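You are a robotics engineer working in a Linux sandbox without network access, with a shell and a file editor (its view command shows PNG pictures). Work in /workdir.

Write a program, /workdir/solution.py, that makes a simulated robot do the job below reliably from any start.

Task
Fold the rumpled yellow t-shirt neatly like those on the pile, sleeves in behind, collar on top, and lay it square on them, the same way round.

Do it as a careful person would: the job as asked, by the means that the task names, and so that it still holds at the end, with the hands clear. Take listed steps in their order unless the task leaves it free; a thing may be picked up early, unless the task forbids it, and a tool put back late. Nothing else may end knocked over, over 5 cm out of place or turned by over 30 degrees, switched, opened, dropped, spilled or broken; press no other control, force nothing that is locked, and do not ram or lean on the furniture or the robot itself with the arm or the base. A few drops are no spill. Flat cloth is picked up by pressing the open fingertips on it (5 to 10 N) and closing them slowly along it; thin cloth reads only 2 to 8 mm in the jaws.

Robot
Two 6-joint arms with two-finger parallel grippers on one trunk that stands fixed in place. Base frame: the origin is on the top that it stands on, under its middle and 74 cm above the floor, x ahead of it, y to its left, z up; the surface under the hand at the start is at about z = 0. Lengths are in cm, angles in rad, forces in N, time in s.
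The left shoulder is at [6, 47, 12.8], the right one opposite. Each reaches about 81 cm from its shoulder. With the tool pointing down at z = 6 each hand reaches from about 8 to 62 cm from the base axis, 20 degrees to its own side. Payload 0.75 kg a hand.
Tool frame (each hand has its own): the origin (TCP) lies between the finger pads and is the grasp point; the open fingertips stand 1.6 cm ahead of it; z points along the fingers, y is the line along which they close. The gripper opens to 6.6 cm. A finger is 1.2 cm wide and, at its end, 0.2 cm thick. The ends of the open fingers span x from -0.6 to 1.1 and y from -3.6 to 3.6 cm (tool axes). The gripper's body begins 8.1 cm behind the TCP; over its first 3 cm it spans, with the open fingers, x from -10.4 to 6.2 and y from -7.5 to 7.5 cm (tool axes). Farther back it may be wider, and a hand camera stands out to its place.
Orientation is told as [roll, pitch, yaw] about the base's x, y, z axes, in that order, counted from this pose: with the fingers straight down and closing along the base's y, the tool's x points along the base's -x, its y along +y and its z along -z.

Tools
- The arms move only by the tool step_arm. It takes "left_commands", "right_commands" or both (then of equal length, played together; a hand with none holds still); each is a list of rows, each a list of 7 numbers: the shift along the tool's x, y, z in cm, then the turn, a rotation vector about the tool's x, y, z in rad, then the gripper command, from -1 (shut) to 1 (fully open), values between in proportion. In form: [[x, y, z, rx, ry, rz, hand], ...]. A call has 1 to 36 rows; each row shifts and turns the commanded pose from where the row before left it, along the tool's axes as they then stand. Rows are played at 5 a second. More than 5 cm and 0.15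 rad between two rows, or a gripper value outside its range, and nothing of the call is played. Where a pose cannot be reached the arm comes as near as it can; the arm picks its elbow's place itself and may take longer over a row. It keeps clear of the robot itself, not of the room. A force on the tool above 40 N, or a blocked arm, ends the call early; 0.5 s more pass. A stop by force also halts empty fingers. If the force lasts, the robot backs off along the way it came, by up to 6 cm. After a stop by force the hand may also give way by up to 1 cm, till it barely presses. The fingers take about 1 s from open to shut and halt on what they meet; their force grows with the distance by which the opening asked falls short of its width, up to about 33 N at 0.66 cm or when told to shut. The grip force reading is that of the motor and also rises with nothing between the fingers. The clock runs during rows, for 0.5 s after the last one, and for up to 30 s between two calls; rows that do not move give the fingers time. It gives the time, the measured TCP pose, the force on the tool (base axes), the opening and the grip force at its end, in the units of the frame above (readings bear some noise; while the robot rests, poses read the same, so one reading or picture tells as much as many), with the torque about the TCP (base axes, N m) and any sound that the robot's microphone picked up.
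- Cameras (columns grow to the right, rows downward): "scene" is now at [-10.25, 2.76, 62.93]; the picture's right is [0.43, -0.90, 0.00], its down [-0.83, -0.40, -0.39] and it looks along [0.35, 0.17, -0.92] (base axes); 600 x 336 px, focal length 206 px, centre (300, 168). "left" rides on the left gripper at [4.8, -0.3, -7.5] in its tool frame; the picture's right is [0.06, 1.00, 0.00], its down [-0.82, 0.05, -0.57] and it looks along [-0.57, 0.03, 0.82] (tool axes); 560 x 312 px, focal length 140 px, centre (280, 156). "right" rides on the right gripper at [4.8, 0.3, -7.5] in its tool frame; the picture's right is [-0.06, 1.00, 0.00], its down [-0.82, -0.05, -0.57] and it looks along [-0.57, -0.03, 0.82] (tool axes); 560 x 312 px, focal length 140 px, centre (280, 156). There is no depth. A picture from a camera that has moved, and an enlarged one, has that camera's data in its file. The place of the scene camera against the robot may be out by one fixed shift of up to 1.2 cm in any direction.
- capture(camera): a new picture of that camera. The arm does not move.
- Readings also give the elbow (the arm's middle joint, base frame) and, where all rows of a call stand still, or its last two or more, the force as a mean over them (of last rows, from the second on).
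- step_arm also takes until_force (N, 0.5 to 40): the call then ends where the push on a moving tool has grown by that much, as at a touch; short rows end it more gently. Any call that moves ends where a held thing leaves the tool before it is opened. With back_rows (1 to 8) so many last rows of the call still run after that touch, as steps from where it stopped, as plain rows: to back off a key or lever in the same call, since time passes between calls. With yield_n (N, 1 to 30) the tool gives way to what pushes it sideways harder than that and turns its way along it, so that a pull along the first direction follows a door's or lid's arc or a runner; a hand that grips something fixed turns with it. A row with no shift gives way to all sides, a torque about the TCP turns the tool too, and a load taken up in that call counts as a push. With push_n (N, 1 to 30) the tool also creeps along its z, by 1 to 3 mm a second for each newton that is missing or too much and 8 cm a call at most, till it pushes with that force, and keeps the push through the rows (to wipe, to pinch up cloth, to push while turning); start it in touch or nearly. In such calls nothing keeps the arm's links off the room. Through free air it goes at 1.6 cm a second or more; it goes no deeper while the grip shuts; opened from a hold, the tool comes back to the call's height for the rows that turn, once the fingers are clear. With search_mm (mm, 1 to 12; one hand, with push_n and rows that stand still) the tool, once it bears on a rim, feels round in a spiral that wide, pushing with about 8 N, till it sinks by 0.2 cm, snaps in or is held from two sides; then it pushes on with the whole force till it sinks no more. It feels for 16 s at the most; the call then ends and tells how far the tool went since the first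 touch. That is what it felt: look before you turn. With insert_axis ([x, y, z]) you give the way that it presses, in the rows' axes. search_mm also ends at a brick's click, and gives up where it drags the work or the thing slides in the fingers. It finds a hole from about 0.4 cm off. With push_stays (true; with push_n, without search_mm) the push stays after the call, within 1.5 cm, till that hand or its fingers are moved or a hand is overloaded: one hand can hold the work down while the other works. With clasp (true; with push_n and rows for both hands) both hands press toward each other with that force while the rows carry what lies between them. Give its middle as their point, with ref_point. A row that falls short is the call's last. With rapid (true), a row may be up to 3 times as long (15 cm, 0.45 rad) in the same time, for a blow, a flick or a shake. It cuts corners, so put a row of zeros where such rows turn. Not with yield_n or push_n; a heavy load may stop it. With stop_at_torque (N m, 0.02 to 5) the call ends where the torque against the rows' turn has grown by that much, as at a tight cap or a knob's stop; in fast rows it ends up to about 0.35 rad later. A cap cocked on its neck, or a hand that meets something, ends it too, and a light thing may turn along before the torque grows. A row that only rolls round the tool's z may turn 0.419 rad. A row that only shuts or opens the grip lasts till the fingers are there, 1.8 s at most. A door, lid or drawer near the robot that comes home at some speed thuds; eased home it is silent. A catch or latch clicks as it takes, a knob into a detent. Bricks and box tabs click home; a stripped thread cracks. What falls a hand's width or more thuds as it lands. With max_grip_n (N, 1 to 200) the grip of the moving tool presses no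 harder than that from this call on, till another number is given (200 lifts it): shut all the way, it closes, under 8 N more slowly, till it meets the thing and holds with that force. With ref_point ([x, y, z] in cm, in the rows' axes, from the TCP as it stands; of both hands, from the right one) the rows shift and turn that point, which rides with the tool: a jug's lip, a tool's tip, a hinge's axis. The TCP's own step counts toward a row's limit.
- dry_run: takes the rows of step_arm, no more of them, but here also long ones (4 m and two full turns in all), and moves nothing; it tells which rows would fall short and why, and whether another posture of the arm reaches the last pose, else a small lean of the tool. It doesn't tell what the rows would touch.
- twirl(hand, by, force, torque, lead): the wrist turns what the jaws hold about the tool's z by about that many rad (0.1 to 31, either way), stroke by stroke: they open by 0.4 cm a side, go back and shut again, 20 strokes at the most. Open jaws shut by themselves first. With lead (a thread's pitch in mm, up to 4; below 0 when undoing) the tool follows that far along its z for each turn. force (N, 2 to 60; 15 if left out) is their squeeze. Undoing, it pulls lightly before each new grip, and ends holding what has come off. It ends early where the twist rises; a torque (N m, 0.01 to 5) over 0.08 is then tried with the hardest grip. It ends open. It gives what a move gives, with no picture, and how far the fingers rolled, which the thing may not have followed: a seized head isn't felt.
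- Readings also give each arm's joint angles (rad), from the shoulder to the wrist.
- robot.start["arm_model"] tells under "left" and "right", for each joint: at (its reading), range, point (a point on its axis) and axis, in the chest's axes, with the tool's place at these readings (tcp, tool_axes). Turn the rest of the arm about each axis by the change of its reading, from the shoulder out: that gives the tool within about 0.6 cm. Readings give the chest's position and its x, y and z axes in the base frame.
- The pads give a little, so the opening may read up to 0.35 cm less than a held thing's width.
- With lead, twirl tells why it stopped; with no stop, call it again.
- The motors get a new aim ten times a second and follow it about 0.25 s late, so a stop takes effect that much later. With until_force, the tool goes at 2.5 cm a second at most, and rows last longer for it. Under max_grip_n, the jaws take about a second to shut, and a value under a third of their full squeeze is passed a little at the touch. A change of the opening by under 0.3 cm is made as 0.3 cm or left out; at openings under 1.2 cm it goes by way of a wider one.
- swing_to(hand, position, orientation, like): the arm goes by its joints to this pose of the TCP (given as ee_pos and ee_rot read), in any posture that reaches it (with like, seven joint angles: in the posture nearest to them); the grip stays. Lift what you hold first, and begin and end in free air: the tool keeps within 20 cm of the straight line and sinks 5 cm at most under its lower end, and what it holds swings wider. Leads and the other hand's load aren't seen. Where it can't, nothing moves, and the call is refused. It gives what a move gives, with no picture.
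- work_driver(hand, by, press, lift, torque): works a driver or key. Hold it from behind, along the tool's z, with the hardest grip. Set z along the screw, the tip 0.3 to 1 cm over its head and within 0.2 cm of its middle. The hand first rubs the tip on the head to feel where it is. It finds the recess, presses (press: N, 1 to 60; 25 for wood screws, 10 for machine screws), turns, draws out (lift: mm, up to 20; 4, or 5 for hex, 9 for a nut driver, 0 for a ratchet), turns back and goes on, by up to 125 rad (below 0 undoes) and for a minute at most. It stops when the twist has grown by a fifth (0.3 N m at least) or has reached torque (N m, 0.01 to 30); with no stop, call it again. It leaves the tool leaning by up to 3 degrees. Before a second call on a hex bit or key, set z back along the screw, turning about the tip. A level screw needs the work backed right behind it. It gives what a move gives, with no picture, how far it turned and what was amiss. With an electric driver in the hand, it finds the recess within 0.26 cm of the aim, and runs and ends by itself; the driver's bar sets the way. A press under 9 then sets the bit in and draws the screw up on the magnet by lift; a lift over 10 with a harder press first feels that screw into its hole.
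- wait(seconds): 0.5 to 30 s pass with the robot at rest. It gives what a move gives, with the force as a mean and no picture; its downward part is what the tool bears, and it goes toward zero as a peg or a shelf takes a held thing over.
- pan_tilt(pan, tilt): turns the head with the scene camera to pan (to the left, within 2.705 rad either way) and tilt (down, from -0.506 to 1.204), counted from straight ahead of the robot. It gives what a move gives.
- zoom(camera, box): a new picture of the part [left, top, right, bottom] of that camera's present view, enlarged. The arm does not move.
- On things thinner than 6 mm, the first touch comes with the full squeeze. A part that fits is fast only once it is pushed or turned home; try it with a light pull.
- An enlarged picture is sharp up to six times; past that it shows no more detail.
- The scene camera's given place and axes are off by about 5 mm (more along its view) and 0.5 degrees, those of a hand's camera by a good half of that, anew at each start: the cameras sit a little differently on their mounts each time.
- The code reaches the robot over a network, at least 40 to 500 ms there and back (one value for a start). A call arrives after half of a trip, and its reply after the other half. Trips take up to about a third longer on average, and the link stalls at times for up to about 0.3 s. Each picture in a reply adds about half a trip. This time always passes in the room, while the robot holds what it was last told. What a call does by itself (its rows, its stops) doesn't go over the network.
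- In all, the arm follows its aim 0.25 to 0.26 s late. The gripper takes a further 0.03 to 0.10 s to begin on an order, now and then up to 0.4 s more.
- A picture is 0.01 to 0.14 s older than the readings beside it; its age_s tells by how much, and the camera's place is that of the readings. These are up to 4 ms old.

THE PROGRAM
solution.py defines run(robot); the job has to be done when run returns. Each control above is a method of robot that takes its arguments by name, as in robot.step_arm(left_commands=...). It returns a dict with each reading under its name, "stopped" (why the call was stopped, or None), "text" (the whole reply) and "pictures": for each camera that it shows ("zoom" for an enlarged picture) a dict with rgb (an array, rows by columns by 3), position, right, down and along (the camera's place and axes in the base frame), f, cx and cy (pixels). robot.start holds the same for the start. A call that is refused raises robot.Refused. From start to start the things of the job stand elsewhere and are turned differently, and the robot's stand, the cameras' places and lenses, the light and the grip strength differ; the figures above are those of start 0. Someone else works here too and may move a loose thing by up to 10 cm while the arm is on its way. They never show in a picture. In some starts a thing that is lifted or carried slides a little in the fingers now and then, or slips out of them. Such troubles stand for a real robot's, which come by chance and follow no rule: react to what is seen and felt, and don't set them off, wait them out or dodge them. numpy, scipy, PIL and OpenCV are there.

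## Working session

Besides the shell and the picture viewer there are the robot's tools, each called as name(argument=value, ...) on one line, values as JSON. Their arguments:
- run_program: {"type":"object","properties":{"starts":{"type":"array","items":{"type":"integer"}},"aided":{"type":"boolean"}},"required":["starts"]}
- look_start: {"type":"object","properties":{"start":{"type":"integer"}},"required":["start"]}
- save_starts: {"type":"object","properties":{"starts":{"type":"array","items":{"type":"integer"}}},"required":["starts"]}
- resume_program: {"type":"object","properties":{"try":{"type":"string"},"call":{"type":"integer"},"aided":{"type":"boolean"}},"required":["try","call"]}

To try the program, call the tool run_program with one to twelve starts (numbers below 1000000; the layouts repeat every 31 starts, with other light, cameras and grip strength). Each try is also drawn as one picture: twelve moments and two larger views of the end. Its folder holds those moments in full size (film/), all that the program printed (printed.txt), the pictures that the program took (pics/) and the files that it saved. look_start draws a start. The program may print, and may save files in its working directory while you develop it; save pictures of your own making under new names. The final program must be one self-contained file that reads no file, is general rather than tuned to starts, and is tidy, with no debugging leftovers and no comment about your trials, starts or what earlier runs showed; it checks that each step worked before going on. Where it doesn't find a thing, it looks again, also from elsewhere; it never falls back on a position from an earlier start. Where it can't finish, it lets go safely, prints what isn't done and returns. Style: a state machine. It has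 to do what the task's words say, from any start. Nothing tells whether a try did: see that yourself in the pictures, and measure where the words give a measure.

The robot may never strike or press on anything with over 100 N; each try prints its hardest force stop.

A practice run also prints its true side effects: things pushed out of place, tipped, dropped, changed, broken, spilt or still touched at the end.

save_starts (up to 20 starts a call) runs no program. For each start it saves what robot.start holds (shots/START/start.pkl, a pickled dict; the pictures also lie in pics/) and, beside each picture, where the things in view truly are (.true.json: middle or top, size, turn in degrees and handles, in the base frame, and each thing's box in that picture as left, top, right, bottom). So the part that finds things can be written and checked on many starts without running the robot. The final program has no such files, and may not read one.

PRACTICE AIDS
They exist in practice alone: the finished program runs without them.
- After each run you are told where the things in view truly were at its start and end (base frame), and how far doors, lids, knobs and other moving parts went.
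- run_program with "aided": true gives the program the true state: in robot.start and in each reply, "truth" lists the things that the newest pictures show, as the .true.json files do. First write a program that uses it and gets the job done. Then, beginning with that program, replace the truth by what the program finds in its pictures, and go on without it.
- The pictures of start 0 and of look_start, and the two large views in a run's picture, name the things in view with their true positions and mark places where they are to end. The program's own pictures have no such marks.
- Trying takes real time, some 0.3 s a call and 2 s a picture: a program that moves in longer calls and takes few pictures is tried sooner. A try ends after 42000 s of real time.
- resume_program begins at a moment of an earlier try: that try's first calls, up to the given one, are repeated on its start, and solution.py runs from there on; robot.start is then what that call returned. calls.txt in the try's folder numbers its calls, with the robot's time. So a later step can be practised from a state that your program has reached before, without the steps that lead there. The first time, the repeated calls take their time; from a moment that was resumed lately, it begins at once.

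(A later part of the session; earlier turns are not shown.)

```bash
cd /workdir; cat src/d_pattern.py src/e_room.py
```

```text
# ---------------------------------------------------------------- the shirt's pattern

# The flat shirt (cm): u from its middle line, v from the middle of its neck.
LENGTH, HALF_WIDTH, PRINT_DEPTH = 43.2, 15.3, 14.4
CREASE, HEM_CREASE = 9.4, 8.7
HALF_OUTLINE = np.array([(0, -0.2), (5.6, 0.8), (7, -0.2), (13.2, -2.9), (24.5, -10.2), (18.8, -18.7),
                         (HALF_WIDTH, -17.2), (HALF_WIDTH, -LENGTH)])
OUTLINE = np.vstack([HALF_OUTLINE, HALF_OUTLINE[:0:-1] * (-1, 1)])
HALF_TOP = np.array([(0, -0.3), (1, -0.23), (2, -0.11), (3, 0.1), (4, 0.39), (4.5, 0.64), (5, 0.98), (5.5, 0.93),
                     (6, 0.54), (6.5, 0.06), (7, -0.19), (8, -0.66), (9, -1.12), (10, -1.53), (14, -3.5)])


def tips_of(silhouette, depth=3.0):
    """The corners of a silhouette, as (index on its outline, inward direction, sharpness)."""
    outline = silhouette.outline
    step = round(depth / 0.25)
    before, after = np.roll(outline, step, 0) - outline, np.roll(outline, -step, 0) - outline
    inwards = unit(unit(before) + unit(after))
    sharpness = np.where(silhouette.distance(outline + 0.5 * (before + after)) < 0,
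                         math.pi - np.arccos(np.clip((unit(before) * unit(after)).sum(1), -1, 1)), 0)
    return [(k, inwards[k], float(sharpness[k])) for k in range(len(outline))
            if sharpness[k] > 0.5 and sharpness[k] >= np.roll(sharpness, step - k)[:2 * step + 1].max()]


def likely_hems(silhouette):
    """Straight edges between two corners that may be the hem: (doubt, frame, width), the best first."""
    outline, found = silhouette.outline, []
    corners = [index for index, _, sharpness in tips_of(silhouette) if sharpness > 0.6]
    for first, second in itertools.permutations(corners, 2):
        ring = np.roll(outline, -first, 0)
        last = (second - first) % len(outline)
        width = np.linalg.norm(ring[last] - ring[0])
        if not 23 < width < 36 or 0.25 * last > 1.3 * width:
            continue
        frame = Frame((ring[0] + ring[last]) / 2, heading(ring[last] - ring[0]) + QUARTER)
        if frame.local(silhouette.centre)[1] < 0:
            frame = Frame(frame.origin, frame.angle + math.pi)
        ring = frame.local(ring)
        doubt = ((width - 30.8) / 2.5) ** 2 + (np.abs(ring[:last, 1]).mean() / 0.9) ** 2
        doubt += excess((34 - ring[:, 1].max()) / 4) + excess((ring[:, 1].max() - 47) / 2)
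        for corner, way in ((0, -1), (last, 1)):
            flank = (ring[(corner + way * np.arange(12, 76)) % len(ring)] - ring[corner]) * (-np.sign(ring[corner, 0]), 1)
            slant = np.median(np.arctan2(flank[:, 0], flank[:, 1]))
            doubt += (slant / (0.21 if slant < 0 else 0.49)) ** 2 + np.abs(flank @ direction(-slant)).mean() ** 2
        found.append((float(doubt), frame, float(width)))
    return sorted(found, key=lambda entry: entry[0])


def likely_collars(silhouette, reach=10.0):
    """The stretches of the outline that look most like the collar: (error, frame at the neck), the best first."""
    half = HALF_TOP[HALF_TOP[:, 0] <= reach]
    top = np.vstack([half[:0:-1] * (-1, 1), half])
    before, after = np.roll(silhouette.outline, 21, 0), np.roll(silhouette.outline, -21, 0)
    ups = unit(after - before)[:, ::-1] * (-1, 1)
    ups *= np.sign(np.median(silhouette.distance(silhouette.outline + ups)))
    necks = (before + after) / 2 - 0.95 * ups
    laid = necks[:, None] + top[:, :1] * (ups[:, ::-1] * (1, -1))[:, None] + top[:, 1:] * ups[:, None]
    errors = (silhouette.distance(laid) ** 2).mean(1)
    shoulders = np.maximum(top[:, :1] * (1, -1) - 6, 0) / 4

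    def residuals(values):
        bent = top * (1 + values[3] / 10, 1) + np.outer(shoulders @ values[4:], (0, 1))
        return np.concatenate([silhouette.distance(Frame(values[:2], values[2] / 8).world(bent)), 0.75 * values[3:]])

    dips = [k for k in np.argsort(errors) if errors[k] <= np.roll(errors, 10 - k)[:21].min()]
    fits = [least_squares(residuals, [*necks[k], 8 * heading(ups[k]), 0, 0, 0], max_nfev=15) for k in dips[:5]]
    return [(math.sqrt(2 * fit.cost / len(top)), Frame(fit.x[:2], fit.x[2] / 8))
            for fit in sorted(fits, key=lambda fit: fit.cost)]


def farthest(points, axis, way, marks):
    """The indices of the points of an outline that lie farthest one way along an axis, at marks of the other axis."""
    aside = np.abs(points[:, 1 - axis] - np.reshape(marks, (-1, 1)))
    return (way * points[:, axis] - 200 * np.maximum(aside - 0.4, 0)).argmax(1)


class Edge:
    """The straight line nearest to one side of an outline between two marks, as far as that side is in plain view."""

    def __init__(self, points, plain, axis, way, low, high, usual):
        marks = np.linspace(low, high, 29)
        found = farthest(points, axis, way, marks)
        marks, values = marks[plain[found]], points[found[plain[found]], axis]
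        self.seen = len(marks) > 3
        if not self.seen:
            marks, values = np.zeros(1), np.array([usual])
        first, second = np.nonzero(marks[:, None] - marks > 4)
        self.slope = float(np.median((values[second] - values[first]) / (marks[second] - marks[first]))) if len(first) > 5 else 0.0
        self.offset = float(np.median(values - self.slope * marks))
        self.roughness = float(np.sqrt(np.mean((values - self.at(marks)) ** 2)))
        self.bulge = float(np.max(way * (values - self.at(marks))))

    def at(self, mark):
        return self.offset + self.slope * mark


class Trunk:
    """The hem and the sides of a shirt that lies face up; the sides named in folded are turned under.

    Its frame has its origin at the neck and runs along the shirt's middle line, as the open sides
    tell it, or else along the creases.
    """

    def __init__(self, outline, plain, neck, folded=()):
        frame, span = neck, {way: way * (3.0 if way in folded else 13.5) for way in (-1, 1)}
        for _ in range(4):
            self.frame, self.outline = frame, frame.local(outline)
            self.hem = Edge(self.outline, plain, 1, -1, span[-1], span[1], -LENGTH)
            self.length = -self.hem.offset
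            self.sides = {way: Edge(self.outline, plain, 0, way, 3 - self.length, -4 if way in folded else 19 - self.length,
                                    way * (CREASE if way in folded else HALF_WIDTH)) for way in (-1, 1)}
            level = 8 - self.length
            span.update({way: self.sides[way].at(level - 6) - 2 * way for way in folded})
            slopes = [(side.at(level) - way * HALF_WIDTH) / level
                      for way, side in self.sides.items() if side.seen and way not in folded]
            frame = frame.moved(twist=-math.atan(np.mean(slopes or [self.sides[way].slope for way in folded] or 0)))
        self.top = float(self.outline[:, 1].max())

    def top_at(self, u):
        return self.outline[farthest(self.outline, 1, 1, u)[0], 1]

    def edge_at(self, way, v):
        """The outermost point of one side within a finger's width of this level."""
        return np.array([way * (way * self.outline[farthest(self.outline, 0, way, v + np.linspace(-1, 1, 5)), 0]).max(), v])

    def reach(self, way, v):
        """How far out one side lies at this level."""
        return way * self.sides[way].at(v)

    def width(self, v):
        return self.reach(1, v) + self.reach(-1, v)


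# ---------------------------------------------------------------- the camera, the pile and the table

TABLE_GRID = Grid((-30, -70), (75, 70), 2)
CLOTH_HEIGHT = 0.5


def fingertip_pixel(view, backdrop, tip, axes):
    """Where the end of the shut fingers shows against the backdrop, or None."""
    expected = view.pixel(tip)
    along = unit(expected - view.pixel(tip - 4 * axes[:, 2]))
    per_cm = view.f / np.linalg.norm(tip - view.position)
    pixels = np.stack(np.indices(view.rgb.shape[:2])[::-1], -1) + 0.5
    before = backdrop.sample(backdrop.rgb, view.position + 50 * view.ray(pixels))
    ratio = ((cv2.GaussianBlur(view.rgb, (0, 0), 1.5) + 8.0) / (before + 8.0)).min(-1)
    ratio = np.clip(200 * ratio, 0, 200).astype(np.uint8)
    near = np.linalg.norm(pixels - expected, axis=-1) < 5 * per_cm
    if near.sum() < 100:
        return None
    limit = cv2.threshold(ratio[near], 0, 1, cv2.THRESH_OTSU)[0]
    fingers = patches(opened(near & (ratio <= limit), 5), per_cm ** 2)
    if not fingers:
        return None
    found = pixels[fingers[0]]
    reach = found @ along
    end = found[reach > reach.max() - 0.35 * per_cm].mean(0)
    end += along * (reach.max() - end @ along)
    return end if np.linalg.norm(end - expected) < 4 * per_cm else None


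def camera_correction(sightings):
    """The shift and turn of the scene camera that best explain (picture, point, pixel) sightings."""
    def residuals(correction):
        misses = []
        for picture, point, pixel in sightings:
            view = View(picture, correction)
            misses.append((view.pixel(point) - pixel) * np.linalg.norm(point - view.position) / view.f / 0.35)
        return np.concatenate(misses)

    spread = np.array([1.0, 1.0, 1.0, 0.012, 0.012, 0.012])
    best = least_squares(lambda x: np.concatenate([residuals(x * spread), x]), np.zeros(6),
                         loss="soft_l1", f_scale=1.5).x * spread
    return best, float(np.median(np.linalg.norm(residuals(best).reshape(-1, 2), axis=1)) * 0.35)


class Pile:
    """The stack of folded shirts; its frame lies in the middle of the top one."""

    HALF_SIZE = np.array([9.2, 11.2])
    PRINT = np.array([0.0, -4.8])
    HEIGHT = 6.2

    def __init__(self, frame):
        self.frame = frame

    def corners(self, margin=0.0, height=HEIGHT):
        ring = self.frame.world(np.array([(1, 1), (-1, 1), (-1, -1), (1, -1)]) * (self.HALF_SIZE + margin))
        return np.vstack([at_height(ring, height), at_height(ring, 0.0)])

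    def distance(self, points):
        return box_distance(self.frame.local(points), self.HALF_SIZE + 0.5)

    def shift_from(self, other):
        return float(np.linalg.norm(self.corners() - other.corners(), axis=1).max())


def top_of_pile(view):
    """The yellow patches at the pile's height that bear a print: (cloth, print) pairs of regions."""
    grid = Grid(TABLE_GRID.low, (75, 70), 5)
    cloth = view.sample(255 * yellow(view.rgb).astype(np.uint8), at_height(grid.points(), Pile.HEIGHT)) > 127
    colours = view.sample(view.rgb, at_height(grid.points(), Pile.HEIGHT))
    found = []
    for patch in patches(cloth, 200 * grid.per_cm ** 2):
        marks = opened(patch & ~cloth & (colours.max(-1) > 0.4 * np.median(colours[patch & cloth][:, 0])), 7)
        marks = patches(widened(marks, 9), 35 * grid.per_cm ** 2)
        if marks:
            found.append((Region(grid, patch), Region(grid, marks[0])))
    return sorted(found, key=lambda pair: -pair[1].area)


def fit_pile(view, cloth, mark):
    """Fits the top shirt's edges that face away from the camera, with the print off its middle."""
    along = np.linspace(-0.7, 0.7, 12)[:, None]
    outwards = np.repeat([(1, 0), (-1, 0), (0, -1), (0, 1)], len(along), axis=0)
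    rim = (outwards + np.tile(along, (4, 1)) * outwards[:, ::-1]) * (Pile.HALF_SIZE - (0.3, 0.4))

    def residuals(values):
        frame = Frame(values[:2], values[2] / 10)
        gaps = cloth.distance(frame.world(rim))
        hides_side = ((rim - frame.local(view.position)) * outwards).sum(-1) > 2
        gaps = np.where(hides_side, gaps, np.maximum(gaps, 0) + 0.1 * np.minimum(gaps, 0))
        return np.concatenate([gaps, np.tile(frame.local(mark.centre) - Pile.PRINT, 12)])

    starts = [np.array([*Frame(mark.centre, angle).world(-Pile.PRINT), 10 * angle])
              for angle in np.radians(np.arange(0, 360, 6))]
    start = min(starts, key=lambda values: np.minimum(np.abs(residuals(values)), 3).sum())
    best = least_squares(residuals, start, loss="cauchy", f_scale=0.6, diff_step=1e-3)
    return Pile(Frame(best.x[:2], wrapped(best.x[2] / 10))), float(np.abs(best.fun).mean())


class Table:
    """How far a point is from the table's edge and from the things that stand on it."""

    def __init__(self, view):
        floor = at_height(TABLE_GRID.points(), 0.0)
        cloth = widened(view.sample(255 * yellow(view.rgb).astype(np.uint8), floor) > 0, 9)
        tone = np.log(cv2.medianBlur(view.sample(view.rgb, floor), 5) + 6.0)
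        change = tone - np.median(tone[widened(cloth, 21) & ~cloth], axis=0)
        light = change.mean(-1)
        hue = np.linalg.norm(change - light[..., None], axis=-1)
        bare = patches(opened((np.abs(light + 0.2) < 0.8) & (hue < 0.12 - 0.1 * np.minimum(light, 0)), 5))[0]
        top = TABLE_GRID.filled(cv2.convexHull(TABLE_GRID.points()[bare].astype(np.float32))[:, 0])
        things = opened(top & ~bare & ~cloth, 9)
        things |= np.linalg.norm(floor, axis=-1) < POST_FOOT_RADIUS
        for shoulder in SHOULDER.values():
            things |= np.linalg.norm(floor[..., :2] - shoulder[:2], axis=-1) < ARM_FOOT_RADIUS
        self.top, self.things = Region(TABLE_GRID, top), Region(TABLE_GRID, things)


class Sight:
    """The shirt as one close-up shows it: its silhouette, where that is its own edge, its print and its ridges."""

    WHOLE_PRINT, STEEP_SHADE = 38.0, 0.15

    def __init__(self, view, silhouette, plain, height):
        self.view, self.silhouette, self.plain = view, silhouette, plain
        per_cm = silhouette.grid.per_cm
        points = silhouette.grid.points()
        colours = view.sample(view.rgb, at_height(points, height))
        lit = colours.max(-1) > 0.4 * np.median(colours[silhouette.mask][:, 0])
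        marks = opened((silhouette.field < -0.7) & ~yellow(colours) & lit, 7)
        groups = patches(widened(marks, 15))
        self.print = points[marks & groups[0]] if groups else np.zeros((0, 2))
        self.print_middle = None
        if len(self.print) > self.WHOLE_PRINT * per_cm ** 2:
            self.print_middle = np.array(cv2.minEnclosingCircle(self.print.astype(np.float32))[0])
        bare = ~widened(~yellow(colours), 9) & (silhouette.field < -1.0)
        light = np.log(colours[..., :2].sum(-1) + 10.0)
        shade = cv2.GaussianBlur(light * bare, (0, 0), 2.6) / (cv2.GaussianBlur(1.0 * bare, (0, 0), 2.6) + 1e-6)
        slopes = np.stack(np.gradient(shade), -1) * per_cm
        steep = bare & (np.linalg.norm(slopes, axis=-1) > self.STEEP_SHADE)
        self.ridges, self.slopes = points[steep], slopes[steep]

    def area_of(self, points, frame, middle, half_size):
        """The area that those of some points of the silhouette's grid cover which lie in a rectangle of a frame."""
        inside = box_distance(frame.local(points) - middle, half_size) < 0
        return float(inside.sum()) / self.silhouette.grid.per_cm ** 2

    def wrinkles(self, trunk):
        """The area of the ridges across a trunk, short of its seams and rounded edges; those along it hang out."""
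        left, right = (min(trunk.reach(way, -trunk.length / 2) - 2, 12) for way in (-1, 1))
        return self.area_of(self.ridges[np.abs(self.slopes @ trunk.frame.v) > self.STEEP_SHADE], trunk.frame,
                            ((right - left) / 2, -2 - trunk.length / 2), ((right + left) / 2, trunk.length / 2 - 5))

    def collars(self, reach=10.0):
        """The likely collars whose outline is in plain view."""
        hidden = self.silhouette.outline[~self.plain]
        return [(error, frame) for error, frame in likely_collars(self.silhouette, reach)
                if (np.linalg.norm(hidden - frame.origin, axis=1) < 6).sum() < 12]

    def collar_above_print(self, reach):
        """The frame of the collar that fits with the place of the print, or None."""
        if self.print_middle is None:
            return None
        for error, collar in likely_collars(self.silhouette, reach):
            if error < 0.36 and np.linalg.norm((collar.local(self.print_middle) + (0, PRINT_DEPTH)) / (4, 2.5)) < 1:
                return collar
        return None

    def neck(self, angle):
        """The frame at the neck of a folded shirt that points about this way, or None."""
        if self.print_middle is None:
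            return None
        frame = Frame(self.print_middle, angle)
        outline = frame.local(self.silhouette.outline)
        frame = frame.moved((0, outline[farthest(outline, 1, 1, 0)[0], 1] + 0.3))
        collar = self.collar_above_print(8)
        if collar is not None and np.linalg.norm(collar.origin - frame.origin) < 3.5:
            return frame.moved(frame.local(collar.origin) * (0.6, 1))
        return frame

    def trunk(self, neck, folded=()):
        return Trunk(self.silhouette.outline, self.plain, neck, folded)


class Eyes:
    """The scene camera and what it has shown of the pile and the table."""

    PAN, TILT = 0.0, 1.2
    PILE_MARGIN = 1.2

    def __init__(self, robot):
        self.robot = robot
        self.correction, self.calibrated = np.zeros(6), False
        self.overview = self.pile = self.table = None

    def turn_head(self, pan=PAN, tilt=TILT):
        self.robot.pan_tilt(pan=pan, tilt=tilt)

    def capture(self):
        self.overview = View(self.robot.capture(camera="scene")["pictures"]["scene"], self.correction)
        return self.overview

    def enlarge(self, points, margin):
        """The raw picture of the part of the view that holds these points."""
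        around = np.reshape(points, (-1, 1, 3)) + margin * np.array([(1, 1, 0), (1, -1, 0), (-1, 1, 0), (-1, -1, 0)])
        pixels = self.overview.pixel(around.reshape(-1, 3))
        size = np.array(self.overview.rgb.shape[1::-1])
        low = np.clip(pixels.min(0), 0, size - 20)
        high = np.clip(pixels.max(0), low + 20, size)
        return self.robot.zoom(camera="scene", box=[*low.tolist(), *high.tolist()])["pictures"]["zoom"]

    def close_up(self, points, margin):
        return View(self.enlarge(points, margin), self.correction)

    def find_pile(self, tolerance=0.8):
        """Looks for the pile in the newest overview, near where it was; keeps the last sighting if it is covered."""
        found = [fit_pile(self.overview, *pair) for pair in top_of_pile(self.overview)]
        found = [(pile, error) for pile, error in found if self.pile is None or pile.shift_from(self.pile) < 18]
        pile, error = min(found, key=lambda entry: entry[1], default=(None, math.inf))
        if error < tolerance:
            self.pile = pile
        return error

    def behind_pile(self, margin):
        """The part of the table that the pile hides."""
        corners = self.overview.on_plane(self.overview.pixel(self.pile.corners(margin)), CLOTH_HEIGHT * UP, UP)
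        return Region(TABLE_GRID, TABLE_GRID.filled(cv2.convexHull(corners[:, :2].astype(np.float32))[:, 0]))

    def _cloth(self, view, grid, height):
        mask = yellow(view.rgb) & ~view.covered_by(self.pile.corners(self.PILE_MARGIN))
        mask = view.sample(255 * mask.astype(np.uint8), at_height(grid.points(), height)) > 127
        return patches(opened(mask, 3), 30 * grid.per_cm ** 2)

    def find_shirt(self, height=CLOTH_HEIGHT):
        """The shirt beside the pile, or None if the newest overview does not show it."""
        rough = self._cloth(self.overview, TABLE_GRID, height)
        if not rough:
            return None
        points = TABLE_GRID.points()[rough[0]]
        view = self.close_up(at_height(points[::7], 0.0), 4)
        grid = Grid(points.min(0) - 8, points.max(0) + 8, 6)
        fine = self._cloth(view, grid, height)
        if not fine:
            return None
        silhouette = Region(grid, fine[0])
        room = np.minimum(self.behind_pile(self.PILE_MARGIN).distance(silhouette.outline),
                          -self.table.top.distance(silhouette.outline))
        return Sight(view, silhouette, room > 0.6, height)
```

```bash
cd /workdir; cp -r src old/src019; cp dev/layer.py old/src019/layer.py
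cat dev/puppet.py | head -90
```

```text
class Puppet:
    """Paints a make-believe shirt into the pictures and lifts low poses clear of the real one."""
    def __init__(S, r, air, V):
        S.r = r; S.air = air; S.V = V; S.Refused = r.Refused; S.shape = None; S.mark = None; S.cmd = {}; S.shut = {}; S.start = S.fix(dict(r.start)); S.heap = None
        for s in SIDES: S.sync(s, S.start)
    def up(S, p): return p + UP * 9 * np.clip(1 - p[2] / 25, 0, 1) * S.air
    def down(S, p): return p - UP * 9 * np.clip(1 - (p[2] - 9) / 16, 0, 1) * S.air
    def axes(S, o, s): return Rotation.from_euler('xyz', o[s + '_ee_rot']).as_matrix() @ TOOL_DOWN
    def sync(S, s, o): S.cmd[s] = np.array(o[s + '_ee_pos'], float), S.axes(o, s)
    def fix(S, o):
        for s in SIDES:
            if s + '_ee_pos' in o: o[s + '_ee_pos'] = S.down(np.array(o[s + '_ee_pos'], float)).tolist()
            if S.shut.get(s) and s + '_grip_width' in o: o[s + '_grip_width'] = 1.2
        return o
    def pan_tilt(S, **k): return S.fix(S.r.pan_tilt(**k))
    def wait(S, **k):
        o = S.fix(S.r.wait(**k))
        for s in SIDES: S.sync(s, o)
        return o
    def swing_to(S, **k):
        o = S.fix(S.r.swing_to(**k)); S.cmd[k['hand']] = np.array(k['position']), Rotation.from_euler('xyz', k['orientation']).as_matrix() @ TOOL_DOWN; return o
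    def step_arm(S, **k):
        for s in SIDES:
            rows = []
            for r in k.get(s + '_commands', []):
                p, R = S.cmd[s]; q = p + R @ r[:3]; d = R.T @ (S.up(q) - S.up(p)); rows.append([*d.tolist(), *r[3:]]); S.cmd[s] = q, R @ turn(r[3:6]); S.shut[s] = r[6] == -1
            if rows: k[s + '_commands'] = rows
        return S.fix(S.r.step_arm(**k))
    def paint(S, p):
        p = dict(p); v = View(p); im = v.rgb.copy()
        if S.shape is not None:
            m = widened(yellow(im) & ~v.covered_by(S.pile.corners(1.2)), 9) & ~v.covered_by(S.pile.corners(1.2)); ring = widened(m, 15) & ~m & ~v.covered_by(S.pile.corners(1.2))
            if m.any(): im[widened(m, 9) & ~v.covered_by(S.pile.corners(1.2))] = np.median(im[ring], 0)
            for poly in S.shape: cv2.fillPoly(im, [np.round(16 * (v.pixel(at_height(poly, .5)) - .5)).astype(np.int32)], (220, 170, 50), cv2.LINE_AA, 4)
            off = S.table.top.distance(v.on_plane(np.stack(np.indices(im.shape[:2])[::-1], -1) + .5, .5 * UP, UP)) > 0.2; im[off] = v.rgb[off]
            if S.mark is not None: cv2.fillPoly(im, [v.pixel(at_height(S.mark + 4.4 * direction(np.linspace(0, 6.28, 30)), .5)).astype(np.int32)], (200, 60, 120))
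        p['rgb'] = im; return p
    def capture(S, **k): o = S.fix(S.r.capture(**k)); o['pictures'] = {c: S.paint(p) for c, p in o['pictures'].items()}; return o
    def zoom(S, **k): o = S.fix(S.r.zoom(**k)); o['pictures'] = {c: S.paint(p) for c, p in o['pictures'].items()}; return o
    def planned(S, job, best): S.pile = job.eyes.pile; S.table = job.eyes.table
    def trail(S, side, F): S.first = side; S.mark = None; S.shape = [F.world([(-1, 0), (1, 0), (7, -25), (5, -41), (0, -45), (-7, -30)])]
    def after(S, st, job):
        G = job.laid_in; O = resampled(OUTLINE, .4)
        if st is State.SHAKE_OUT:
            e = {s: job.plan.legs[-1][s][-1][0][:2] for s in SIDES}; a, b = e[S.first], e[OTHER[S.first]]; back = unit(job.plan.legs[-1][S.first][0][0][:2] - a)
            g = 1 if np.cross(at_height(b - a, 0), at_height(back, 0))[2] > 0 else -1; c, h = np.array([-23. * g, -12]), np.array([13.5 * g, -41.5])
            F = Frame((0, 0), heading(b - a) - heading(Frame((0, 0), 0).world(h - c))); F = Frame((a + b) / 2 - F.world((c + h) / 2), F.angle); W = F.world(O); d = (W - a) @ back
            S.shape = [W - np.minimum(d, 0)[:, None] * back, W - (np.maximum(d, 0) + 2 * np.minimum(d, 0))[:, None] * back]; S.mark = F.world((0, -12)) if g > 0 else None; S.flip = g < 0
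        elif st in (State.LAY_BY_SHOULDERS, State.LAY_BY_HEM):
            if st is State.LAY_BY_SHOULDERS and (S.flip or S.V.get('hem')): O[:, 1] = np.minimum(O[:, 1], -4)
            S.shape = [G.world(O)]; S.mark = G.world((0, -14.6))
        elif st in (State.FOLD_FIRST_SIDE, State.FOLD_SECOND_SIDE):
            for w in job.folded: O[:, 0] = w * np.minimum(w * O[:, 0], 9.0 + O[:, 1] / 33)
            S.shape = [G.world(O)]; S.mark = G.world((0, -14.6))
        elif st is State.FOLD_IN_HALF:
            O[:, 0] = np.clip(O[:, 0], -9.2, 9.2); O[:, 1] = np.maximum(O[:, 1], -21.5); G = G.moved((0, -HALF_FOLD_TRAVEL)); S.shape = [G.world(O)]; S.mark = G.world((0, -14.6))
        elif st in (State.LAY_ON_PILE,): S.shape = []; S.mark = None
```

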